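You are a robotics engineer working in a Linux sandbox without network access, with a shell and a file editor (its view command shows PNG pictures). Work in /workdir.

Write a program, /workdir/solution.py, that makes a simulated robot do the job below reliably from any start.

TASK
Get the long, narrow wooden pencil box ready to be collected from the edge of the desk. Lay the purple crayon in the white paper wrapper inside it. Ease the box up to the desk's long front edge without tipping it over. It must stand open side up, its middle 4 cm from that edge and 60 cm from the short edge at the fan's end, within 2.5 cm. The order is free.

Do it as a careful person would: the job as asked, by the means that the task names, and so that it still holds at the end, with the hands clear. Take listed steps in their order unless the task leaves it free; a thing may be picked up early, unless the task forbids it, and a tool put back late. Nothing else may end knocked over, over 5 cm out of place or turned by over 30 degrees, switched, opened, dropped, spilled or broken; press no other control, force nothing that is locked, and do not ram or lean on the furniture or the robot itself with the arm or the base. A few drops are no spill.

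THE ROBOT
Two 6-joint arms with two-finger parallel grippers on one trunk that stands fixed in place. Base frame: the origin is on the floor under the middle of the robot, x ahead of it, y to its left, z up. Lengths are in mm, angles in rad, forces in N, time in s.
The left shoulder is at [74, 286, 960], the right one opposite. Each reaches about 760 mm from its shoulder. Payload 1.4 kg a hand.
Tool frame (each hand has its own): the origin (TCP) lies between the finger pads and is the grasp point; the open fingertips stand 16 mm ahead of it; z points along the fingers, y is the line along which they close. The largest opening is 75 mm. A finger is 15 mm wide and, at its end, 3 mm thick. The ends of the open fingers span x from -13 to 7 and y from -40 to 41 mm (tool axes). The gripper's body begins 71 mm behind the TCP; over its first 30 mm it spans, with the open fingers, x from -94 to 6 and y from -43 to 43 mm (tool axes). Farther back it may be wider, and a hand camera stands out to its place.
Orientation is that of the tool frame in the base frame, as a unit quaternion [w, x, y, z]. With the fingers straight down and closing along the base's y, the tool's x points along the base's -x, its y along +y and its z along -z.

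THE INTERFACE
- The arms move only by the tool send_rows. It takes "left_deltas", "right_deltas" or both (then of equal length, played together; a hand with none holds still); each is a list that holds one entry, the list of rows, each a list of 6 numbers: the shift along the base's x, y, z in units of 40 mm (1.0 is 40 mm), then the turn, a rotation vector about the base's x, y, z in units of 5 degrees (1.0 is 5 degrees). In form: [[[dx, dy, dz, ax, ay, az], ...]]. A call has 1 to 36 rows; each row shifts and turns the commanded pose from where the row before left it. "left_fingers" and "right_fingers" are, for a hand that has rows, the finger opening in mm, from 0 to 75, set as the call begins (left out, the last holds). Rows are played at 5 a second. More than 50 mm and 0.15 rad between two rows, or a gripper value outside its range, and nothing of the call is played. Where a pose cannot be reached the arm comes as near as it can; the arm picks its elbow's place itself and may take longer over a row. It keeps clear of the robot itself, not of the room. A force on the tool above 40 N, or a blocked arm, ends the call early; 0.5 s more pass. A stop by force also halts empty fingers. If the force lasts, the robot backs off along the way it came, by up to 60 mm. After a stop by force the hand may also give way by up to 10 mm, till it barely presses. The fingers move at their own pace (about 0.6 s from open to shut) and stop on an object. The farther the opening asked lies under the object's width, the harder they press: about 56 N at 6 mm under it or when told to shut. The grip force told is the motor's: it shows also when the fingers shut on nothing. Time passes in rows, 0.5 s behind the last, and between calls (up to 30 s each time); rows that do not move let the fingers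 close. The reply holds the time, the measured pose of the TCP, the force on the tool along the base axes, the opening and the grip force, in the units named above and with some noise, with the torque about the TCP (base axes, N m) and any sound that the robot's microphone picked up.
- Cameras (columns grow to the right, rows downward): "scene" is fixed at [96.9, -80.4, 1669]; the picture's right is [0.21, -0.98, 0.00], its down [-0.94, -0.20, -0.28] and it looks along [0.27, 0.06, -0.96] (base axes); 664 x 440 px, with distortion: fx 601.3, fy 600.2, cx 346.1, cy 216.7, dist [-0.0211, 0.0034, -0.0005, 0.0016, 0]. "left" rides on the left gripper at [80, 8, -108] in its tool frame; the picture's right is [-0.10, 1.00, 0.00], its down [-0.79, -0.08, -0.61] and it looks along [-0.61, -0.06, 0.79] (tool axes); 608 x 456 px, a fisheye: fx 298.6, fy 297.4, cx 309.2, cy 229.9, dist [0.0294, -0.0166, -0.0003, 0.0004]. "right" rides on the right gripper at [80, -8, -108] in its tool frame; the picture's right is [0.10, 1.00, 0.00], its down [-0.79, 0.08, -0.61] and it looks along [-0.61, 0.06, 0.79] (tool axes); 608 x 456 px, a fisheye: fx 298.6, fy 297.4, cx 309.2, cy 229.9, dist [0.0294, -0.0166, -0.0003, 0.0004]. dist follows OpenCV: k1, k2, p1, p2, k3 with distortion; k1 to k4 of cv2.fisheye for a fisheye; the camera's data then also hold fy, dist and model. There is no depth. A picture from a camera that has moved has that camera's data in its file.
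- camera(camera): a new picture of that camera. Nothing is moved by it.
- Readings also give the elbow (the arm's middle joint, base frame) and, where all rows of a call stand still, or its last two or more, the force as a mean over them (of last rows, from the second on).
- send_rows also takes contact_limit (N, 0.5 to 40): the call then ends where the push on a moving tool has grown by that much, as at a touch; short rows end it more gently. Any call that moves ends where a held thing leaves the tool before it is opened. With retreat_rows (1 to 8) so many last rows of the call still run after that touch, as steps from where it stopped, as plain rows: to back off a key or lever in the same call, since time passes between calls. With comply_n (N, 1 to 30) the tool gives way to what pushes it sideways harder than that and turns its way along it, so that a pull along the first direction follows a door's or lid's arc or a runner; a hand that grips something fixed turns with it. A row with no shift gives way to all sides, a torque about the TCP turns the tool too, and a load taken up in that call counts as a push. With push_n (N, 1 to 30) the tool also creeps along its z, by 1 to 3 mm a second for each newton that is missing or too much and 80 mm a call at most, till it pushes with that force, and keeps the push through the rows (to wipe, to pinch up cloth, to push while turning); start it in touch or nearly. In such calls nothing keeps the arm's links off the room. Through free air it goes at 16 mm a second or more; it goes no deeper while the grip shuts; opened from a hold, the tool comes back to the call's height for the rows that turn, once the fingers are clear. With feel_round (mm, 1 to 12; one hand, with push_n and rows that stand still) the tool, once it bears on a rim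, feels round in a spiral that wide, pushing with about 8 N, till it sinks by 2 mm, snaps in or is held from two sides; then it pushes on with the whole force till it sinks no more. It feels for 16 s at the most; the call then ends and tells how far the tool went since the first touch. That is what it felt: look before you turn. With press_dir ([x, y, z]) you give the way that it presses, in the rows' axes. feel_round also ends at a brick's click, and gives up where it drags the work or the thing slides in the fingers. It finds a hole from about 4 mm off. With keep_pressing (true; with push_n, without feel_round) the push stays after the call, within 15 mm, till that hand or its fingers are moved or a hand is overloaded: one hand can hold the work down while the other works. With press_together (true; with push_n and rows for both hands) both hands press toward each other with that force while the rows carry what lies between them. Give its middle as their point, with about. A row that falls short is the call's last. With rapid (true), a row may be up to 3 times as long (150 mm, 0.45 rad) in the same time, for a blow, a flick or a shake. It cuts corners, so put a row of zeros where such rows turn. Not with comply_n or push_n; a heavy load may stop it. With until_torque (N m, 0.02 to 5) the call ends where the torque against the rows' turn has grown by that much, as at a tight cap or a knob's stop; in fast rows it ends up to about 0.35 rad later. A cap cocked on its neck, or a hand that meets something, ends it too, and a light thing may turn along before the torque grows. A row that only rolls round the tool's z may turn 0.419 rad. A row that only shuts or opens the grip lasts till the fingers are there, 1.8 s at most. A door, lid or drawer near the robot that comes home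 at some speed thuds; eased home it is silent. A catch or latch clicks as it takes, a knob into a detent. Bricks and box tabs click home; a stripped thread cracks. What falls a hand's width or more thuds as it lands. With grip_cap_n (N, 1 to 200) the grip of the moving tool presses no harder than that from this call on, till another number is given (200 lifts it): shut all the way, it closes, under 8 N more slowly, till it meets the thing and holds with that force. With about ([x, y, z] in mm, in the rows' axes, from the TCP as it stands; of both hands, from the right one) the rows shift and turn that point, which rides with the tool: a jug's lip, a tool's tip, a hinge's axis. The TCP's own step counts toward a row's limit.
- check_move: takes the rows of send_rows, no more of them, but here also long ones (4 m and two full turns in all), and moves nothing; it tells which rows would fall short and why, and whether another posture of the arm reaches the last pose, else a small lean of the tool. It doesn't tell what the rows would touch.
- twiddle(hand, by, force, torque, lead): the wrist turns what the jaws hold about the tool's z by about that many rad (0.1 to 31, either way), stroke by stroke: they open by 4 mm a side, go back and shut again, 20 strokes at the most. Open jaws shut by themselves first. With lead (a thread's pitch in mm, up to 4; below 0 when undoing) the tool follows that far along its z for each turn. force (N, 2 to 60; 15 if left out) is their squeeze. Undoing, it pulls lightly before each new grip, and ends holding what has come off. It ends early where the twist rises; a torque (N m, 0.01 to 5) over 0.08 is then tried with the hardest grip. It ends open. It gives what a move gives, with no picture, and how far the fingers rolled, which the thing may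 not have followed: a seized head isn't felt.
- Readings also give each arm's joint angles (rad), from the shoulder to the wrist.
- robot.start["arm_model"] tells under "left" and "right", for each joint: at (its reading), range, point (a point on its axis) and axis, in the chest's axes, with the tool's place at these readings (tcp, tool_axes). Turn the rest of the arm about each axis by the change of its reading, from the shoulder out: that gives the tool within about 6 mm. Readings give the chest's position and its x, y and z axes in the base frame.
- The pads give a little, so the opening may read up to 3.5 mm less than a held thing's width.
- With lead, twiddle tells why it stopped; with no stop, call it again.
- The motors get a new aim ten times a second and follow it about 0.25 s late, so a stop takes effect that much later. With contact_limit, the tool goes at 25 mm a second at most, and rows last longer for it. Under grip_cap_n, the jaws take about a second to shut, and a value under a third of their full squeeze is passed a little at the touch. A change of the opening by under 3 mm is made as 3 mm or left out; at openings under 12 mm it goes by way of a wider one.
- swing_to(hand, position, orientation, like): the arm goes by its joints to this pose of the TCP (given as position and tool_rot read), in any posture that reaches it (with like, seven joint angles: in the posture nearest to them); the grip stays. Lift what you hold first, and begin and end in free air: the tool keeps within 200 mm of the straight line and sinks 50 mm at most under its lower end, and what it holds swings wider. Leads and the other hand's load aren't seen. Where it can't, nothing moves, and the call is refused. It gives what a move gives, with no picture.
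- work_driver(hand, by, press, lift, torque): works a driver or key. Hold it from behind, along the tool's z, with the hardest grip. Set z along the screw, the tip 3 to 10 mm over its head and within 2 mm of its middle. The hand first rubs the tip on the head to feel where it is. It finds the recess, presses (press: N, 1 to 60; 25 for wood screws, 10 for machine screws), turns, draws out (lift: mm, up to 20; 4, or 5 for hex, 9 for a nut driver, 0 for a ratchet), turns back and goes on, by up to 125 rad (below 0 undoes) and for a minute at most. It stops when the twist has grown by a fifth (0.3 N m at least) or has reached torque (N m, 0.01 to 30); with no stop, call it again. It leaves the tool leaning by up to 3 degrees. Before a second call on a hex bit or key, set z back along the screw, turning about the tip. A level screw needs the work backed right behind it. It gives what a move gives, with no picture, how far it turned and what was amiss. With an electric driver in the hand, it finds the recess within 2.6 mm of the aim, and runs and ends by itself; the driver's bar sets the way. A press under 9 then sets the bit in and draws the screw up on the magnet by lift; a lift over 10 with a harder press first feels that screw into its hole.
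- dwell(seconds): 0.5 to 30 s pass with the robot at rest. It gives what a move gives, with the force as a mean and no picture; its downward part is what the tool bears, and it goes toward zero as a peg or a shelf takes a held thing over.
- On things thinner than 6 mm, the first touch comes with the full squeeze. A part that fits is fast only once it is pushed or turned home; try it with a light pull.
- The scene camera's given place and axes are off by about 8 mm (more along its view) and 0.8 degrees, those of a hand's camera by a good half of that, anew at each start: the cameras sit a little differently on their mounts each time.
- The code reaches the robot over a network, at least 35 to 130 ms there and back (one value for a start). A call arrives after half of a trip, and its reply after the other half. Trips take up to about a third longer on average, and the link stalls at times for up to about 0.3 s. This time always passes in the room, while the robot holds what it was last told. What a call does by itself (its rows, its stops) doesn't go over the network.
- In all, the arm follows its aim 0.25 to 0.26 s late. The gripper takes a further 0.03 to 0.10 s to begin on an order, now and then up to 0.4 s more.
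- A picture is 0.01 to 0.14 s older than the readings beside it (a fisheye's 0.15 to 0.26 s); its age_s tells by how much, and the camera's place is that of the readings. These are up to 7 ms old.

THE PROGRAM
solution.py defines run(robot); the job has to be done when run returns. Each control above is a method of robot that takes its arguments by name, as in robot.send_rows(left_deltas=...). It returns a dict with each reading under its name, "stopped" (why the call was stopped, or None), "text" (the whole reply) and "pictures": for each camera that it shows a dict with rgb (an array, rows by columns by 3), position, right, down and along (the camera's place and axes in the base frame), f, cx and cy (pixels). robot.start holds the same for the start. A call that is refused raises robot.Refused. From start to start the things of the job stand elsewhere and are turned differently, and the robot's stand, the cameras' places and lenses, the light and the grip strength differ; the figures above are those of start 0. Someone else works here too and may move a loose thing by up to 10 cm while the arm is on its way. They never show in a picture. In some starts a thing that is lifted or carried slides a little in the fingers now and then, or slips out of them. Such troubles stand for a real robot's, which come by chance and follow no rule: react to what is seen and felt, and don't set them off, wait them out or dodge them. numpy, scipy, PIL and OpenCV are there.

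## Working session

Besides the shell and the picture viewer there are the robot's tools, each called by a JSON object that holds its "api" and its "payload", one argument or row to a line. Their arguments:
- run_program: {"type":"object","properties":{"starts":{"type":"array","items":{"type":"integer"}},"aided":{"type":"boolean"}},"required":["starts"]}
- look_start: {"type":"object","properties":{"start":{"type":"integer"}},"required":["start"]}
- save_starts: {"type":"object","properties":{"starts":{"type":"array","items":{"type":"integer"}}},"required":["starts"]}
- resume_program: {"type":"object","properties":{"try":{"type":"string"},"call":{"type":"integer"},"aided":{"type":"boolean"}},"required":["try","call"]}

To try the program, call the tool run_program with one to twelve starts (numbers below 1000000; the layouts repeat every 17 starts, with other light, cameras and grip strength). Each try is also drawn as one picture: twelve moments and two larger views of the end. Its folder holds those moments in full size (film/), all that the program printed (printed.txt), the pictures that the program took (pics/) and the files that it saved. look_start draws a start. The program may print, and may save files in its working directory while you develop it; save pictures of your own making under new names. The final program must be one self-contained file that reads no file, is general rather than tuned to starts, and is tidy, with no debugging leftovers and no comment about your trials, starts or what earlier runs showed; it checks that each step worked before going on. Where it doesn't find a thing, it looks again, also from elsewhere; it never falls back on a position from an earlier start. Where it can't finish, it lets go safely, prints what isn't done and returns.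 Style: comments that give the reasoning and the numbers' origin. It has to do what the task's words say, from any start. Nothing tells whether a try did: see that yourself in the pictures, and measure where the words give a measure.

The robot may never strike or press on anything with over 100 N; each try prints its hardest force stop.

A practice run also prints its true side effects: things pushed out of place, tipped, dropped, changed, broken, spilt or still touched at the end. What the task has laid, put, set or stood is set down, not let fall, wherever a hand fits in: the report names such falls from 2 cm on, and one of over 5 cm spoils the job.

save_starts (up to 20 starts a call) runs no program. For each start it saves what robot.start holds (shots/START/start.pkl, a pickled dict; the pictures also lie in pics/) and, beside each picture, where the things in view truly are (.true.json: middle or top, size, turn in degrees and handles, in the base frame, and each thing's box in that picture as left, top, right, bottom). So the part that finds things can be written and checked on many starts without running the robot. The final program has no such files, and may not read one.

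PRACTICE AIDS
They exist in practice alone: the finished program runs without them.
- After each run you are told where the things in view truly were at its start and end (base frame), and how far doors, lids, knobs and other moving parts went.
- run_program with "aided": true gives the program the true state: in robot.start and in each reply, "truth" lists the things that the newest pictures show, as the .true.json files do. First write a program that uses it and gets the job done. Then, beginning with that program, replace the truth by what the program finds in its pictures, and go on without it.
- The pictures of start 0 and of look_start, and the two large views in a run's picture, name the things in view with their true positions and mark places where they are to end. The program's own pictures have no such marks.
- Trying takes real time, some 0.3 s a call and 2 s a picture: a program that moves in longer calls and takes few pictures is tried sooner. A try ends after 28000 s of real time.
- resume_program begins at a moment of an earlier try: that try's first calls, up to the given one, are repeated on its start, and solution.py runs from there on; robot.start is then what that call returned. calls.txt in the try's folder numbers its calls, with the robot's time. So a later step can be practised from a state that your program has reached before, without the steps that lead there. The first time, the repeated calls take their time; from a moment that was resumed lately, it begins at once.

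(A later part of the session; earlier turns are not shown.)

View /workdir/runs/027_start408/film.png

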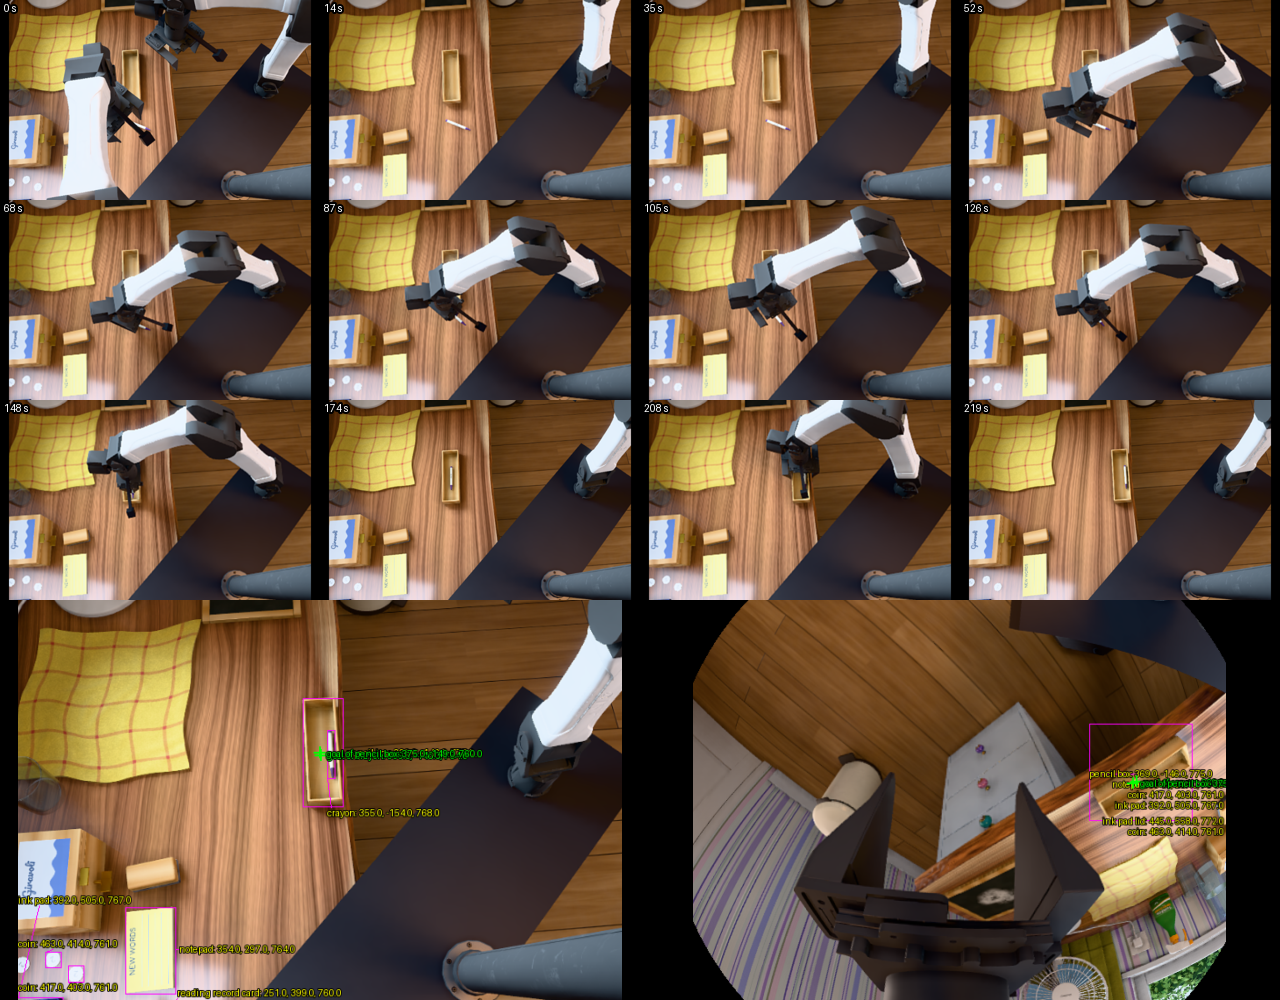

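```bash
cd /workdir && sed -n 420,830p solution.py
```

```text
        return np.fmax(strips(colour, x, 8.5, length, 4), strips(colour, x, -8.5, length, 4))

    def cue(contrast, scale):
        # A part that is hidden counts as faint evidence.
        return np.nan_to_num(np.tanh(np.maximum(contrast / scale, 0.02)), nan=0.2)

    def wrapper(colour):
        return strips(colour, -6, 0, 64, 4)

    thirds = (-29, -6, 17)
    bright = np.array([cue(strips(BLUE, x, 0, 22, 4) - flanks(BLUE, x, 22), 0.5) for x in thirds])
    point, butt = (np.minimum(cue(wrapper(GREEN) - strips(GREEN, x, 0, n, 4), 0.6),
                              cue(strips(PURPLE, x, 0, n, 4) - wrapper(PURPLE) + slack, 0.3))
                   for x, n, slack in ((35, 9, 0), (-44, 3, 0.2)))  # the butt is 2 pixels long
    # Whatever the colour cast, paper is less warm than 0.35 and the wood round it warmer than 0.25.
    warmest = np.fmax.reduce([strips(WARM, x, 0, 22, 4) for x in thirds])
    around = sum(strips(WARM, -6, side, 64, 4) for side in (8.5, -8.5)) / 2
    colours = np.nan_to_num([(0.75 - warmest) / 0.4, around / 0.25], nan=1).clip(0, 1).prod(0)
    return colours * np.cbrt((bright.min(0) + bright.mean(0)) / 2 * point * butt)


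def search(view, height, score, size, centre, radius, headings, step):
    """The best (score, place, heading) within radius of centre."""
    best = (-np.inf, centre, 0.0)
    for heading in headings:
        grid = Grid(centre, heading, radius + size[0], radius + size[1], step)
        scores = score(Strips(*view.flatten(grid, DESK_Z + height), step))
        scores[np.hypot(grid.along, grid.across[:, None]) > radius] = -1
        cell = np.unravel_index(scores.argmax(), scores.shape)
        if scores[cell] > best[0]:
            best = (scores[cell], grid.place(*cell), heading)
    return best


def find_box(view, near, radius, heading=None, score=whole_box_score, least=0.58):
    turns = np.radians(np.arange(-90, 90, 3.0))
    turns = turns if heading is None else heading + turns[np.abs(turns) < 0.2]
    size = (140, 70)
    _, centre, heading = search(view, BOX_HEIGHT, score, size, near, radius, turns, 2.5)
    turns = heading + np.radians(np.arange(-2.5, 2.6, 0.5))
    fit, centre, heading = search(view, BOX_HEIGHT, score, size, centre, 5, turns, 0.7)
    if fit < least:
        return None
    # With neither end in view, the picture says nothing about the place lengthwise.
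    if search(view, BOX_HEIGHT, lambda strips: box_ends(strips).max(0), size, centre, 2,
              [heading], 0.7)[0] < 0.3:
        centre = centre + unit(heading) * (unit(heading) @ (near - centre))
    return Thing(centre, heading, BOX_LENGTH, BOX_WIDTH)


def find_crayon(view, centre, radius, least=0.5):
    model = (view, CRAYON_WIDTH / 2, crayon_score, (55, 16))
    _, centre, heading = search(*model, centre, radius, np.radians(np.arange(0, 360, 6.0)), 2)
    score, centre, heading = search(*model, centre, 6,
                                    heading + np.radians(np.arange(-5, 5.1, 1)), 0.5)
    return Thing(centre, heading, CRAYON_LENGTH, CRAYON_WIDTH) if score > least else None


def chart_lift(chart, box):
    """How much higher the scene camera truly is, from the box's known length as a ruler."""
    scales = np.arange(0.96, 1.041, 0.004)
    scores = [search(chart, BOX_HEIGHT, lambda strips: box_ends(strips, scale).mean(0), (115, 30),
                     box.centre, 4, [box.heading], 0.35)[0] for scale in scales]
    return (chart.height - BOX_HEIGHT) * (1 / scales[np.argmax(scores)] - 1)


# ---------------------------------------------------------------- finding the edges

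def across_grain(chart, near):
    """The heading across the desk, away from the robot: the grain runs along the long edge."""
    grid = Grid(near, 0, 170, 170, 2)
    wood, _ = chart.layers(grid, near)
    down, right = np.gradient(detail(chart.flatten(grid, DESK_Z)[0], wood)[..., 1])
    inner = cv2.erode(wood.astype(np.uint8), np.ones((5, 5), np.uint8)) > 0
    heading = np.angle(((right + 1j * down)[inner] ** 2).sum()) / 2
    return heading if unit(heading) @ near > 0 else wrap(heading + np.pi)


def rise(profile, before, after):
    """At each index, the mean of the values after it less the mean of those before it."""
    kernel = np.repeat([-1 / before, 1 / after], [before, after])
    return np.correlate(np.pad(profile, (before, after - 1), "edge"), kernel)


def smooth_path(scores, stiffness):
    """For each row the column of the path that gathers the highest score with the least bends."""
    columns = np.arange(scores.shape[1])
    bend = stiffness * (columns - columns[:, None]) ** 2
    total, origins = scores[0], []
    for row in scores[1:]:
        origins.append((total - bend).argmax(1))
        total = row + (total - bend).max(1)
    path = [total.argmax()]
    for origin in origins[::-1]:
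        path.append(origin[path[-1]])
    return np.array(path[::-1])


def rough_front(view, chart, near, inward):
    """The point of the front edge level with near, to about 15 mm."""
    grid = Grid(near - 120 * unit(inward), inward, 220, 150, 1)
    (seen, free), (known, there) = view.flatten(grid, DESK_Z), chart.flatten(grid, DESK_Z)
    # The two views agree on the desk top and part ways on whatever lies lower.
    ours, theirs = (detail(image, free & there, 1.5, 8).mean(2) for image in (seen, known))
    agreement = (ours * theirs).sum(0) / np.sqrt((ours ** 2).sum(0) * (theirs ** 2).sum(0) + 1)
    outermost = np.maximum.accumulate(blur(agreement[None], 8)[0])
    return grid.place(len(grid.across) // 2, rise(outermost, 40, 40).argmax())


def front_edge(view, middle, inward):
    """A point and the normal of the straight line through 640 mm of the front edge's waves."""
    grid = Grid(middle, inward, 60, 320, 1)
    image, free = view.flatten(grid, DESK_Z)
    pieces = np.where(free[..., None], image, np.nan)[:-1].reshape(32, 20, -1, 3).mean(1)
    # The top is paler than the bark of its side and, unlike a glare on that bark, less red.
    paler, less_red = (np.nan_to_num([rise(piece @ colour, 6, 6) for piece in pieces])
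                       for colour in (BLUE, -RED))
    steps = np.tanh(np.minimum(paler / 0.5, less_red / 0.2).clip(0))
    path = smooth_path(steps, 0.01)
    shown = steps[np.arange(len(path)), path] > 0.15
    if shown.mean() < 0.5:
        raise Setback("the front edge does not show")
    slope, offset = np.polyfit(grid.across[10::20][shown], grid.along[path][shown], 1)
    return middle + offset * unit(inward), inward - np.arctan(slope)


def short_edge(view, front, inward):
    """The goal's foot on the fan's short edge, and that edge's heading.

    The fan stands at the right-hand end for one who faces the desk; there the wood ends for good.
    """
    best = (0.0, None, None)
    for heading in inward - np.pi / 2 + np.radians(np.arange(-9, 9.1, 1)):
        grid = Grid(front + [130, -650] @ frame(inward), heading, 400, 110, 2)
        image, free = view.flatten(grid, DESK_Z)
        warm = np.where(free, blur(image @ WARM, 1), -1)
        beyond = np.maximum.accumulate(warm[:, ::-1], 1)[:, ::-1]
        step = np.tanh((warm[:, :-4] - beyond[:, 4:]) / 0.5) * free[:, 4:]
        scores = np.maximum(step, 0).mean(0)
        if scores.max() > best[0]:
            point = grid.place(len(grid.across) // 2, scores.argmax() + 2)
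            best = (scores.max(), point, heading + np.pi / 2)
    score, point, inward = best
    if score < 0.45:
        raise Setback("the short edge does not show")
    return point - (130 - FROM_FRONT) * unit(inward), inward


def measure_goal(view, chart, near, inward):
    """The box's goal and the heading across the desk, from a view of the corner."""
    front = rough_front(view, chart, near, inward)
    # Each edge tells where to look for the other, so the pair is measured twice.
    for _ in range(2):
        end, inward = short_edge(view, front, inward)
        left = frame(inward)[1]
        # The stretch that is traced begins clear of the corner and ends past the goal.
        front, inward = front_edge(view, front + (440 - (front - end) @ left) * left, inward)
    ahead, left = frame(inward)
    return front + FROM_FRONT * ahead + (FROM_END - (front - end) @ left) * left, inward


# ---------------------------------------------------------------- the arms

class Chain:
    """An arm's joints, to tell beforehand what it reaches."""

    def __init__(self, model, chest):
        moving = [high > low for low, high in model["range"]]
        self.at, self.range, point, axis = (np.array(model[name])[moving]
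                                            for name in ("at", "range", "point", "axis"))
        self.point, self.axis = point + chest, axis / np.linalg.norm(axis, axis=1)[:, None]
        self.tool = Rotation.from_matrix(np.array(model["tool_axes"]).T).as_matrix()
        self.tip = np.array(model["tcp"]) + chest + self.tool @ TIP

    def forward(self, joints):
        turn, shift = np.tile(np.eye(3), (len(joints), 1, 1)), np.zeros((len(joints), 3))
        axes, points = [], []
        for angle, axis, point in zip((joints - self.at).T, self.axis, self.point):
            axes.append(turn @ axis)
            points.append(turn @ point + shift)
            turn = turn @ rot(angle[:, None] * axis)
            shift = points[-1] - turn @ point
        return turn @ self.tip + shift, turn @ self.tool, np.stack(axes, 1), np.stack(points, 1)

    def room(self, tips, tools):
        """For each pose, how far the tightest joint stays from its stop; -1 out of reach."""
        joints = np.tile(self.at, (len(tools), 1))
        for _ in range(30):
            # Damped least squares, with 300 mm counting as much as 1 rad.
            tip, tool, axes, points = self.forward(joints)
            miss = np.hstack([(tips - tip) / 300,
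                              Rotation.from_matrix(tools @ tool.transpose(0, 2, 1)).as_rotvec()])
            effect = np.concatenate([np.cross(axes, tip[:, None] - points) / 300, axes], 2)
            normal = effect @ effect.transpose(0, 2, 1) + 1e-3 * np.eye(6)
            step = np.linalg.solve(normal, effect @ miss[..., None])[..., 0]
            joints += step / np.maximum(1, np.abs(step).max(1, keepdims=True) / 0.4)
            joints[:, :5] = np.clip(joints[:, :5], *self.range[:5].T)
        joints[:, 5] = wrap(joints[:, 5])
        room = np.minimum(joints - self.range[:, 0], self.range[:, 1] - joints).min(1)
        return np.where(np.linalg.norm(miss, axis=1) < 0.005, room, -1)


class Arm:
    """One arm, steered by the true pose of its fingertips in the chart's frame."""

    def __init__(self, robot, side):
        self.robot, self.side, self.reading = robot, side, robot.start
        self.chain = Chain(robot.start["arm_model"][side], np.array(robot.start["chest position"]))
        self.shoulder = self.chain.point[0, :2]
        self.mount, self.mount_clarity = np.zeros(3), 0.0
        self.holding = False
        self.forget()

    def forget(self):
        """Drop the correction from reading to truth, which holds only near where it was seen."""
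        self.shift, self.turn, self.seen_at = np.zeros(3), np.eye(3), None

    @property
    def opening(self):
        return self.reading[self.side + "_opening"]

    def read_pose(self):
        w, x, y, z = self.reading[self.side + "_tool_rot"]
        axes = Rotation.from_quat([x, y, z, w]).as_matrix()
        return np.array(self.reading[self.side + "_position"]) + axes @ TIP, axes

    def pose(self):
        tip, axes = self.read_pose()
        return tip + self.shift, self.turn @ axes

    def height(self):
        return self.pose()[0][2] - DESK_Z

    def look(self, chart, box):
        """A picture from this hand in the chart's frame; it also renews the correction."""
        view = View(self.robot.camera(camera=self.side)["pictures"][self.side])
        tip, axes = self.read_pose()
        hand = (tip - axes @ TIP, axes, self.opening)
        if self.opening > WIDE - 5:
            mount, clarity = mount_error(view, *hand)
            if clarity > self.mount_clarity:
                self.mount, self.mount_clarity = mount, clarity
        view = view.moved(axes @ self.mount)
        mask_hand(view, *hand)
        lever = tip - view.position
        guesses = [(view, 1.0), (view, 1.5)]
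        if self.seen_at and (np.linalg.norm(tip - self.seen_at[0]) < 120
                             and angle_between(axes, self.seen_at[1]) < 0.3):
            guesses.insert(0, (view.moved(self.shift + lever - self.turn @ lever, self.turn), 0.4))
        for guess, doubt in guesses:
            fitted, agreement = register(guess, chart, box, doubt)
            if agreement > 0.15:
                self.turn = fitted.axes @ view.axes.T
                self.shift = fitted.position + self.turn @ lever - tip
                self.seen_at = (tip, axes)
                return fitted
        raise Setback("the hand's picture does not match the desk")

    def path(self, poses, stride):
        """Poses from here through the given ones, at most stride mm and stride / 270 rad apart."""
        def coordinates(tip, axes):
            # Headings count from the arm's own direction, so the wrist turns the way it can.
            angles = angles_of(axes)
            outward = np.arctan2(*(tip[:2] - self.shoulder)[::-1])
            return np.r_[tip, outward + wrap(angles[0] - outward), angles[1:]]

        stops = [coordinates(*self.pose())]
        for end in (coordinates(*pose) for pose in poses):
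            way = end - stops[-1]
            length = max(np.linalg.norm(way[:3]), 270 * np.linalg.norm(way[3:]))
            stops.extend(np.linspace(stops[-1], end, int(length / stride) + 2)[1:])
        stops = np.array(stops)
        return stops[:, :3], attitude(*stops[:, 3:].T)

    def rows(self, poses, stride):
        tips, tools = self.path(poses, stride)
        tools = self.turn.T @ tools
        turns = Rotation.from_matrix(tools[1:] @ tools[:-1].transpose(0, 2, 1)).as_rotvec()
        shifts = np.diff(tips - tools @ TIP, axis=0)
        return np.hstack([shifts / 40, np.degrees(turns) / 5]).tolist()

    def can_follow(self, poses):
        """Whether the robot, which also keeps clear of its own body, would play this path."""
        reply = self.robot.check_move(**{self.side + "_deltas": [self.rows(poses, 110)]})
        return self.side + " hand would fall short" not in reply

    def send(self, rows, fingers=None, **options):
        if fingers is not None:
            options[self.side + "_fingers"] = fingers
        for first in range(0, len(rows), 36):
            self.reading = self.robot.send_rows(
                **{self.side + "_deltas": [rows[first:first + 36]]}, **options)
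            # Pads may read 3.5 mm under a held thing's width; well below that they hold nothing.
            if self.holding and self.opening < 3:
                self.holding = False
                raise Setback("what the hand held has slipped out")
            if self.reading["stopped"]:
                raise Setback(f"the {self.side} arm was stopped: {self.reading['stopped']}")

    def is_at(self, tip, axes, within):
        now, tool = self.pose()
        return np.linalg.norm(now - tip) < within and angle_between(tool, axes) < 0.035

    def move(self, tip, axes, within=10.0, stride=30.0, fingers=None):
        """Go to a pose through free air; the soft joints may need several goes to get there."""
        for _ in range(4):
            self.send(self.rows([(tip, axes)], stride) + [STILL] * 2, fingers)
            if self.is_at(tip, axes, within):
                return
        if np.linalg.norm(self.pose()[0] - tip) > within + 15:
            raise Setback(f"the {self.side} arm does not get where it should")

    def creep(self, tip, axes, piece=7.0, within=3.0):
        """Keep closely to a straight line, unless something bears the hand on its way down.

        A joint that reverses stands still for up to 20 mm of command, which bends a long move.
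        Short pieces, each aimed from where the last one truly ended, keep it straight.
        """
        stops = list(zip(*self.path([(tip, axes)], piece)))[1:]
        for stop in stops + [(tip, axes)] * 3:
            self.send(self.rows([stop], piece / 2))
            borne = self.reading[self.side + "_force"][2] > BUMP
            if self.is_at(tip, axes, within) or (borne and self.pose()[0][2] > stop[0][2] + 4):
                return

    def touch_down(self, place, axes, floor):
        """Come to rest on what lies below, expected at that height; gives the height reached."""
        # Sight gives the height to about 3 mm; the rest of the way is felt.
        if self.height() > floor + 10:
            self.creep(above(place, floor + 6), axes)
        self.press_down()
        return self.height()

    def press_down(self):
        self.send([STILL] * 7, push_n=TOUCH, press_dir=[0, 0, -1])

    def set_fingers(self, opening, **options):
        self.send([STILL] * 6, opening, **options)

    def grip(self, width, force):
        self.set_fingers(0, grip_cap_n=force)
        self.holding = width - 4.5 < self.opening < width + 4
        if not self.holding:
            raise Setback("the grip missed")

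    def let_go(self):
        """Set down what is held, open just enough to free it and rise straight up."""
        tip, axes = self.pose()
        if self.holding:
            self.touch_down(tip, axes, BOX_WALL)
            self.holding = False
        if self.height() < SKIM - 8:
            self.set_fingers(min(self.opening + 18, WIDE))
            self.creep(above(tip, SKIM), axes, within=8)
        if self.height() < HOVER - 20:
            self.move(above(tip, HOVER), axes, within=25)

    def park(self):
        """Go high and to the side, out of the scene camera's view of the desk."""
        self.let_go()
        self.forget()
        side = 1 if self.side == "left" else -1
        place = np.array([250, side * 480, DESK_Z + 225])
        if np.linalg.norm(self.pose()[0] - place) > 40:
            self.move(place, attitude(0.0), within=40, fingers=WIDE)

    def strain(self, place, tools):
        """How awkward each attitude is for working at a place; inf where it cannot be held."""
        # The corrections still to come need some 20 mm and 0.12 rad to spare.
        outward = (place - self.shoulder) / np.linalg.norm(place - self.shoulder)
        tips = (above(place + 20 * outward, SKIM), above(place + 20 * outward, 0),
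                above(place, HOVER))
        # The camera, too, stays beyond the plate's edge, or it would not see past it.
        from_plate = place[0] + (tools[:, 0] @ (np.vstack([BODY, CAMERA]) - TIP).T).min(1) - PLATE_X
        room = np.where(from_plate > 5, 0.35, -1.0)
        for tip in tips:
            open_ = room > 0.12
            if open_.any():
                room[open_] = np.minimum(room[open_], self.chain.room(tip, tools[open_]))
        return np.where(room > 0.12, 0.35 - room + 0.03 * np.maximum(25 - from_plate, 0), np.inf)


# Ways to hold the hand over a long thing: (turn from its axis, pitch, roll).
STANCES = np.radians([(turn, pitch, roll) for turn in (0, 180) for pitch in range(-20, 41, 10)
                      for roll in range(-20, 21, 10)])
# The crayon can also be taken askew, since it swings into line as the pads close.
SKEWED = np.vstack([STANCES + np.radians([skew, 0, 0]) for skew in range(-30, 31, 15)])


def leaning(stances):
    """The price of leaning the hand, which extends the reach but makes a grip less sure.

    A pitch of 10 degrees is best: it lifts the gripper's overhang above the neighbours.
    """
    turn, pitch, roll = stances.T
    return np.abs(wrap(turn, np.pi)) + np.abs(pitch - np.radians(10)) + 2 * np.abs(roll)


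def stance_tools(thing, stance):
    turn, pitch, roll = stance.T
    return attitude(thing.heading + turn, pitch, roll)


def spot_on(thing, offset):
    return thing.centre + offset @ frame(thing.heading)


def pose_over(thing, hold, height):
    return above(spot_on(thing, hold.offset), height), stance_tools(thing, hold.stance)
```

```bash
cd /workdir && sed -n 830,1200p solution.py
```

```text
def free_spots(thing, other, opening, alongs, sideways):
    """(price, offset) of the best spot at each distance along where the fingers miss the other."""
    def priced(offset):
        # Up to the rim's height a finger is about 40 mm long and, on average, 6 mm thick.
        fingers = Thing(spot_on(thing, offset), thing.heading, 40, opening + 12)
        gap = np.inf
        if other:
            # The fingers stay either outside the other thing or, if that is the box, within it.
            distances = gaps(outline(fingers), other)
            outside = min(distances.min(), gaps(outline(other), fingers).min())
            gap = max(outside, -BOX_WALL - distances.max())
        price = np.abs(offset) @ [0.003, 0.025] + 0.06 * max(10 - gap, 0)
        return price if gap > 0 else np.inf, offset

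    spots = [min((priced(np.array([along, aside])) for aside in sideways), key=lambda spot: spot[0])
             for along in alongs]
    return [spot for spot in spots if spot[0] < np.inf]


def follow(old, new):
    """A new sighting with its heading taken the same way round as before."""
    return new._replace(heading=old.heading + wrap(new.heading - old.heading, np.pi))


# ---------------------------------------------------------------- the job

class Job:
    def __init__(self, robot):
        self.robot = robot
        self.arms = [Arm(robot, side) for side in ("left", "right")]
        self.chart = self.lift = self.goal = self.inward = self.box = self.crayon = None
        self.drift = np.zeros(2)  # with lift, the correction to the scene camera's stated place
        self.tried = []    # the place and attitude of each grip so far
        self.mirages = []  # places where a close look showed no crayon after all
        self.shifts_left = 3

    # ---- looking

    def clear_hands(self):
        for arm in self.arms:
            arm.park()

    def take_stock(self):
        """With both hands out of the way, find the box and the crayon anew."""
        self.clear_hands()
        picture = self.robot.camera(camera="scene")["pictures"]["scene"]
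        self.chart = View(picture).moved([*self.drift, self.lift or 0])
        # The box is first sought lying as it did before, or along the desk.
        along = self.box.heading if self.box else across_grain(self.chart, REACH[0]) + np.pi / 2
        box = find_box(self.chart, *REACH, along) or find_box(self.chart, *REACH)
        if box and self.lift is None:
            self.lift = chart_lift(self.chart, box)
            self.chart = self.chart.moved([0, 0, self.lift])
            box = find_box(self.chart, box.centre, 15, box.heading)
        self.box = box
        self.crayon = self.spot_crayon(self.chart, self.mirages)
        if not (self.box and self.crayon):
            self.look_around()

    def spot_crayon(self, view, mirages=()):
        # From afar, the desk's pale edge looks a little like the crayon; hence the high bar.
        crayon = find_crayon(view, *REACH, 0.63)
        if crayon and all(np.linalg.norm(crayon.centre - place) > 15 for place in mirages):
            return crayon
        # In the box it may lie in a wall's shadow, but nothing else there resembles it.
        crayon = self.box and find_crayon(view, self.box.centre, 60, 0.4)
        return crayon if crayon and lies_in(crayon, self.box) else None

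    def look_around(self):
        """Search with the hands' cameras, which see behind walls and under the robot's plate."""
        # First along the box, then along the plate's edge, then out over the desk.
        sights = [self.box[:2]] if self.box else []
        sights += [(np.array(place), axis) for place, axis in (
            ([290, 170], np.pi / 2), ([290, -90], np.pi / 2), ([450, 250], 0), ([480, -50], 0))]
        for place, axis in sights:
            arm = min(self.arms, key=lambda arm: np.linalg.norm(place - arm.shoulder))
            heading = axis if unit(axis) @ (place - arm.shoulder) > 0 else axis + np.pi
            try:
                self.aim_camera(arm, place - 130 * unit(heading), heading)
                view = arm.look(self.chart, self.box or Thing(REACH[0], 0, 0, 0))
                self.box = self.box or find_box(view, *REACH)
                self.crayon = self.crayon or self.spot_crayon(view)
            except Setback as setback:
                print("While searching:", setback)
            arm.park()
            if self.box and self.crayon:
                return
        raise DeadEnd("the " + ("crayon" if self.box else "box") + " is nowhere to be seen")

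    def see_box(self, view, near, radius):
        seen = find_box(view, near, radius, self.box.heading, box_score, 0.38)
        if not seen:
            return None
        # The ends show poorly from close by, so a small change lengthwise is not believed.
        along = unit(seen.heading) @ (seen.centre - near)
        return seen._replace(centre=seen.centre - along * unit(seen.heading) * (abs(along) < 20))

    def surveys(self, origin, offsets, inward):
        """Measure the goal with the right hand's camera; the scene camera misses the corner."""
        arm = self.arms[1]
        for offset in offsets:
            try:
                self.aim_camera(arm, origin + offset @ frame(inward), inward)
                view = arm.look(self.chart, self.box)
                yield Survey(*measure_goal(view, self.chart, self.box.centre, inward), arm.shift)
            except Setback as setback:
                print("While measuring:", setback)

    def find_goal(self):
        # From 330 mm up, a view takes in both the box and the corner.  The first ones stand
        # well back; once the corner is known, views from over the edge measure it better.
        far = ([-320, -250], [-380, -350], [-260, -400], [-380, -150])
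        close = ([-120, -210], [-120, -160], [-170, -260], [-200, -190], [-220, -230])
        near = self.box.centre
        rough = next(self.surveys(near, far, across_grain(self.chart, near)), None)
        surveys, agreeing = [], []
        for survey in self.surveys(rough.goal, close, rough.inward) if rough else ():
            surveys.append(survey)
            middle = np.median([survey.goal for survey in surveys], 0)
            agreeing = [survey for survey in surveys if np.linalg.norm(survey.goal - middle) < 8]
            if len(agreeing) >= 3:
                break
        if len(agreeing) < 2:
            raise DeadEnd("the desk's edges could not be measured")
        goal, self.inward, shift = (np.mean(values, 0) for values in zip(*agreeing))
        # What the arm's corrections have in common is the scene camera's own error.
        self.drift = -shift[:2]
        self.goal = goal + self.drift

    @staticmethod
    def aim_camera(arm, eye, inward):
        """Bring a camera 330 mm over a place, or as near to it as the arm comfortably gets."""
        axes = attitude(inward, np.radians(10))
        # Standing back costs less accuracy than standing to one side.
        retreats = np.mgrid[-300:1:20, -240:241:30].reshape(2, -1).T
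        retreats = retreats[np.argsort(np.linalg.norm(retreats * [1, 1.8], axis=1))]
        tips = np.array([above(place, 330) for place in eye + retreats @ frame(inward)])
        tips += axes @ (TIP - CAMERA)
        room = arm.chain.room(tips - arm.shift, np.tile(arm.turn.T @ axes, (len(tips), 1, 1)))
        arm.move(tips[np.argmax(room > 0.08)], axes, within=30)

    # ---- planning

    def holds(self, arm, things, spots, stances):
        """The holds that an arm can keep on a thing in each of the given places."""
        holds = []
        for price, offset in spots:
            cost = price + leaning(stances)
            for thing in things:
                cost += arm.strain(spot_on(thing, offset), stance_tools(thing, stances))
            # A thing that is still where it was tried calls for another spot, then another stance.
            tools = stance_tools(things[0], stances)
            for place, axes in self.tried:
                distance = np.linalg.norm(spot_on(things[0], offset) - place)
                alike = angle_between(tools, axes) < 0.1
                cost += 0.2 * (distance < 12) + 0.25 * (distance < 45) * alike
            holds += [Hold(cost[i], offset, stances[i]) for i in np.flatnonzero(cost < np.inf)]
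        return holds

    def crayon_spots(self):
        # These spots keep the pads on the wrapper; 7 mm aside leaves a pad 4 mm from it.
        return free_spots(self.crayon, self.box, CRAYON_OPENING,
                          (0, -14, 14, -26, 26, -36), (0, -4, 4, -7, 7))

    def crayon_holds(self, arm):
        """Holds on the crayon, the dearer the less bare wood there is under the fingers."""
        grid = Grid(self.crayon.centre, self.crayon.heading, 80, 80, 1)
        image = blur(self.chart.flatten(grid, DESK_Z)[0], 3)
        # Over so small a patch the wood varies by less than 0.08 in hue and 0.45 in brightness.
        image -= np.median(image, (0, 1))
        covered = (np.abs(image @ YELLOW) > 0.08) | (np.abs(image @ GREEN) > 0.45)
        # Above its tip a finger widens, in the direction that the camera faces.
        under = np.array([[along, aside] for along in range(-12, 34, 5)
                          for aside in (-26, -17, 17, 26)])
        for hold in self.holds(arm, [self.crayon], self.crayon_spots(), SKEWED):
            columns, rows = (80 + hold.offset + under @ frame(hold.stance[0])).astype(int).T
            yield hold._replace(cost=hold.cost + 1.5 * covered[rows, columns].mean())

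    def plan_crayon(self):
        """An arm with its holds for taking the crayon and for laying it in the box, or None."""
        plans, berths = [], [(0, np.array([along, 0])) for along in (-24, 0, 24)]
        for arm in self.arms:
            lays = self.holds(arm, [self.box], berths, STANCES)
            for take in self.crayon_holds(arm):
                options = []
                # The crayon stays level only if the pitch is the same for both.
                for lay in (lay for lay in lays if lay.stance[1] == take.stance[1]):
                    held, laid = (hold.offset[0] * np.sign(np.cos(hold.stance[0]))
                                  for hold in (take, lay))
                    # The box has 50 mm to spare at either end; 20 of them are kept for errors.
                    # Short of the box's middle, the camera still sees the end behind the fingers.
                    if abs(held - laid) <= 30:
                        options.append((take.cost + lay.cost + 0.006 * laid, arm, take, lay))
                plans += sorted(options, key=lambda plan: plan[0])[:2]
        for _, arm, take, lay in sorted(plans, key=lambda plan: plan[0])[:40]:
            stops = ((self.crayon, take, HOVER), (self.crayon, take, 0), (self.crayon, take, SKIM),
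                     (self.box, lay, SKIM), (self.box, lay, 0), (self.box, lay, HOVER))
            if arm.can_follow([pose_over(*stop) for stop in stops]):
                self.tried.append((spot_on(self.crayon, take.offset), pose_over(*stops[0])[1]))
                return arm, take, lay
        return None

    def plan_shift(self, thing, target, spots, stances):
        """An arm and its hold on a thing that serve from where it is to the target."""
        plans = [(arm, hold) for arm in self.arms
                 for hold in self.holds(arm, [thing, target], spots, stances)]
        for arm, hold in sorted(plans, key=lambda plan: plan[1].cost)[:40]:
            stops = ((thing, hold, HOVER), (thing, hold, 0),
                     (target, hold, 0), (target, hold, HOVER))
            if arm.can_follow([pose_over(*stop) for stop in stops]):
                self.tried.append((spot_on(thing, hold.offset), pose_over(*stops[0])[1]))
                return arm, hold
        raise DeadEnd("no arm reaches both a thing and the place for it")

    # ---- handling

    def line_up(self, arm, find, thing, hold, within):
        """Steer the fingertips over a spot of a thing by sight; gives the thing as last seen."""
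        # The fingers have room for over twice the miss that is aimed for.
        for leniency in np.linspace(1, 2, 6):
            arm.creep(*pose_over(thing, hold, SKIM), 30, within)
            view = arm.look(self.chart, self.box)
            # With a load the hand follows a thing that was moved; empty, it starts afresh.
            stray = 130 if arm.holding else 25
            seen = find(view, thing.centre, stray + 10)
            if not seen or np.linalg.norm(seen.centre - thing.centre) > stray:
                raise Setback("a thing is no longer where it was")
            thing = follow(thing, seen)
            (tip, axes), (aim, aimed_axes) = arm.pose(), pose_over(thing, hold, SKIM)
            along, aside = frame(thing.heading) @ (tip - aim)[:2]
            # Only the miss across the thing is critical.
            misses = abs(aside) / within, abs(along) / 6, angle_between(axes, aimed_axes) / 0.06
            if max(misses) < leniency and abs(tip[2] - aim[2]) < 8:
                return thing
        raise Setback("the hand does not come to rest over the thing")

    def take_crayon(self, arm, take):
        """Grip the crayon and lift it; gives the hand's pose."""
        arm.move(*pose_over(self.crayon, take, HOVER), within=25)
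        seen = find_crayon(arm.look(self.chart, self.box), self.crayon.centre, 45)
        if not seen:
            self.mirages.append(self.crayon.centre)
            raise Setback("the crayon is not where it was seen")
        # Askew, the fingers' 20 mm of breadth take up some of the opening.
        arm.set_fingers(CRAYON_OPENING + 20 * abs(wrap(take.stance[0], np.pi)))
        crayon = self.line_up(arm, find_crayon, follow(self.crayon, seen), take, 3.0)

        place, axes = pose_over(crayon, take, SKIM)
        # A leaning hand rests on a corner, with the middle of its tips up to 11 mm high.
        if arm.touch_down(place, axes, 0) > 14:
            raise Setback("the fingers came down on something beside the crayon")
        # Closing lifts the lower finger of a leaning hand, so the desk is felt for once more.
        # The cap makes the fingers close slowly, lest they flick the crayon away.
        arm.set_fingers(2 * CRAYON_WIDTH, grip_cap_n=CRAYON_GRIP)
        arm.press_down()
        arm.grip(CRAYON_WIDTH, CRAYON_GRIP)
        arm.creep(place, axes)
        return place, axes

    def fetch_crayon(self):
        """Bring the crayon 50 mm nearer to the box, where there are more ways to take it."""
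        way = self.box.centre - self.crayon.centre
        target = self.crayon._replace(centre=self.crayon.centre + 50 * way / np.linalg.norm(way))
        if gaps(outline(target), self.box).min() < CRAYON_OPENING:
            raise DeadEnd("no arm reaches both the crayon and the box")
        arm, take = self.plan_shift(self.crayon, target, self.crayon_spots(), SKEWED)
        self.take_crayon(arm, take)
        arm.creep(*pose_over(target, take, SKIM), 40, 6)
        arm.let_go()

    def lay_crayon(self, arm, take, lay):
        place, axes = self.take_crayon(arm, take)
        try:
            # Halfway, the height is checked again, since the arm's error changes as it goes.
            berth, laying_axes = pose_over(self.box, lay, SKIM)
            arm.creep((place + berth) / 2, laying_axes, 40, 6)
            arm.look(self.chart, self.box)
            box = self.line_up(arm, self.see_box, self.box, lay, 4.0)
            if arm.touch_down(*pose_over(box, lay, 0), BOX_WALL) > BOX_HEIGHT - 8:
                raise Setback("the crayon came down on the box's rim")
        except Setback:
            if arm.holding:
                # The place it came from is known to be free.
                arm.creep(above(arm.pose()[0], SKIM), arm.pose()[1])
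                arm.creep(place, axes, 40, 6)
            raise
        arm.holding = False
        arm.let_go()

    def slide_box(self, target, crayon=None):
        """Hold the box by its long sides and slide it over the desk, past a crayon if given."""
        target = follow(self.box, target)
        spots = free_spots(self.box, crayon, WIDE, (0, -35, 35, -70, 70), (0,))
        # A hand rolled any farther would tilt the box as it grips.
        stances = STANCES[np.abs(STANCES[:, 2]) < np.radians(15)]
        arm, hold = self.plan_shift(self.box, target, spots, stances)
        arm.move(*pose_over(self.box, hold, HOVER), within=25)
        seen = self.see_box(arm.look(self.chart, self.box), self.box.centre, 45)
        if not seen:
            raise Setback("the box is not where it was seen")
        box = self.line_up(arm, self.see_box, follow(self.box, seen), hold, 2.5)

        # 10 mm up, the tips clear cloth and paper and still hold most of the wall.
        arm.creep(*pose_over(box, hold, 10))
        if arm.height() > 18:
            raise Setback("the fingers came down on something beside the box")
        arm.grip(BOX_WIDTH, BOX_GRIP)
        # The scene camera judges the result, so a small gap between the two views is carried over.
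        if np.linalg.norm(box.centre - self.box.centre) < 20:
            target = target._replace(centre=target.centre + box.centre - self.box.centre)
        arm.creep(*pose_over(target, hold, arm.height()), 20, 2.5)
        arm.let_go()

    def make_room(self):
        """Slide the box off a crayon that lies too close to it, but not past its goal line."""
        self.shifts_left -= 1
        if self.shifts_left < 0:
            raise DeadEnd("the fingers find no room round the crayon")
        ahead = unit(self.inward)
        moves = [self.box._replace(centre=self.box.centre + 30 * unit(self.inward + angle))
                 for angle in np.arange(8) * np.pi / 4]
        moves = [box for box in moves if (box.centre - self.goal) @ ahead > -CLOSE_ENOUGH]
        self.slide_box(max(moves, key=lambda box: gaps(outline(self.crayon), box).mean()),
                       self.crayon)

    def undone(self):
        """What the last look at the desk leaves to be done."""
        left = []
        if not (self.box and self.crayon and lies_in(self.crayon, self.box)):
            left.append("the crayon is not in the box")
        if not self.box or self.goal is None or (
                np.linalg.norm(self.box.centre - self.goal) > CLOSE_ENOUGH):
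            left.append("the box is not at its place by the edge")
        return left

    def next_step(self):
        # The crayon goes first: it may lie in the box's way, and the box is safer inland.
        if self.goal is None:
            self.find_goal()
        elif lies_in(self.crayon, self.box):
            self.slide_box(self.box._replace(centre=self.goal, heading=self.inward + np.pi / 2))
        elif not self.crayon_spots():
            self.make_room()
        elif plan := self.plan_crayon():
            self.lay_crayon(*plan)
        else:
            self.fetch_crayon()


def run(robot):
    job, dead_ends = Job(robot), 0
    # Three steps do the job; the rest are for setbacks.  Each is judged by the next look.
    for steps_left in range(15, -1, -1):
        try:
            job.take_stock()
            if not job.undone() or not steps_left:
                break
            job.next_step()
        except (Setback, robot.Refused) as setback:
            print("Setback:", setback)
            dead_ends += isinstance(setback, DeadEnd)
            if dead_ends == 4:
                break
    try:
        job.clear_hands()
    except (Setback, robot.Refused) as setback:
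        print("While clearing the hands:", setback)
    undone = job.undone()
    print("Not done: " + "; ".join(undone) + "." if undone else
          "Done: the crayon lies in the box, and the box stands at its place by the edge.")
```

```bash
cd /workdir && ls runs/027_start408 runs/027_start408/pics runs/027_start408/film && cat dev/pics.py && python - <<'E'
import numpy as np
ends={408:((389,346),(369,-146),(355,-154),134),409:((354,382),(336,-99),(321,-115),134),410:((820,220),(465,-122),(488,-90),88),411:((424,382),(409,-102),(379,-93),134),412:((389,417),(377,-75),(344,-65),134),413:((318,417),(307,-76),(281,-81),135),414:((389,346),(366,-144),(356,-123),135),415:((318,417),(305,-75),(271,-71),133),416:((389,346),(373,-148),(335,-139),133),417:((389,346),(370,-141),(359,-117),134),418:((354,382),(338,-109),(309,-80),135),419:((424,382),(405,-107),(378,-109),134)}
G={(318,417):(304,-78),(354,382):(340,-113),(354,452):(340,-43),(389,346):(375,-149),(389,417):(375,-78),(424,382):(410,-113),(820,220):(460,-120)}
for s,(d,b,c,h) in ends.items():
    a=np.radians(h);F=np.array([[np.cos(a),np.sin(a)],[-np.sin(a),np.cos(a)]])
    e=np.array(b)-G[d]
    print(s,'box off %.1f'%np.linalg.norm(e),'along/across',(F@e).round(1),'crayon in box axes',(F@(np.array(c)-b)).round(1))
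E
```

```text
runs/027_start408:
calls.txt
film
film.png
pics
printed.txt
solution.py

runs/027_start408/film:
00_0s.png
01_14s.png
02_35s.png
03_52s.png
04_68s.png
05_87s.png
06_105s.png
07_126s.png
08_148s.png
09_174s.png
10_208s.png
11_219s.png

runs/027_start408/pics:
000_left.json
000_left.png
000_right.json
000_right.png
000_scene.json
000_scene.png
004_scene.json
004_scene.png
007_right.json
007_right.png
010_right.json
010_right.png
013_right.json
013_right.png
016_right.json
016_right.png
019_scene.json
019_scene.png
023_right.json
023_right.png
028_right.json
028_right.png
057_scene.json
057_scene.png
061_right.json
061_right.png
066_right.json
066_right.png
092_right.json
092_right.png
097_right.json
097_right.png
114_scene.json
114_scene.png
117_right.json
117_right.png
121_right.json
121_right.png
146_scene.json
146_scene.png
from common import *
import os
def pic(run,start,n):
    f=glob.glob(f'/workdir/runs/{run}_start{start}/pics/{n:03d}_*.png')[0]
    p=json.load(open(f[:-3]+'json'));p['rgb']=cv2.imread(f)[:,:,::-1].copy();p.setdefault('model','pinhole');return p
def numbers(run,start): return sorted(int(os.path.basename(f)[:3]) for f in glob.glob(f'/workdir/runs/{run}_start{start}/pics/*.png'))
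if __name__=='__main__':
    ims=[]
    for k in map(int,sys.argv[3:]):
        im=pic(sys.argv[1],sys.argv[2],k)['rgb'];cv2.putText(im,str(k),(5,25),0,0.8,(0,255,0),2);ims.append(im)
    grid(ims,min(3,len(ims)),'/workdir/dev/m1.png')
408 box off 6.7 along/across [6.3 2.2] crayon in box axes [ 4.  15.6]
409 box off 14.6 along/across [12.8 -6.8] crayon in box axes [-1.1 21.9]
410 box off 5.4 along/across [-1.8 -5.1] crayon in box axes [ 32.8 -21.9]
411 box off 11.0 along/across [ 8.6 -6.9] crayon in box axes [27.3 15.3]
412 box off 3.6 along/across [ 0.8 -3.5] crayon in box axes [30.1 16.8]
413 box off 3.6 along/across [-0.7 -3.5] crayon in box axes [14.8 21.9]
414 box off 10.3 along/across [9.9 2.8] crayon in box axes [21.9 -7.8]
415 box off 3.2 along/across [ 1.5 -2.8] crayon in box axes [26.1 22.1]
416 box off 2.2 along/across [2.1 0.8] crayon in box axes [32.5 21.7]
417 box off 9.4 along/across [ 9.2 -2. ] crayon in box axes [24.9 -8.8]
418 box off 4.5 along/across [ 4.2 -1.4] crayon in box axes [41.  0.]
419 box off 7.8 along/across [ 7.8 -0.6] crayon in box axes [17.3 20.8]
```

```bash
cd /workdir/dev && python pics.py 027 408 19 57 114 28 66 146
```

```text
(no output)
```

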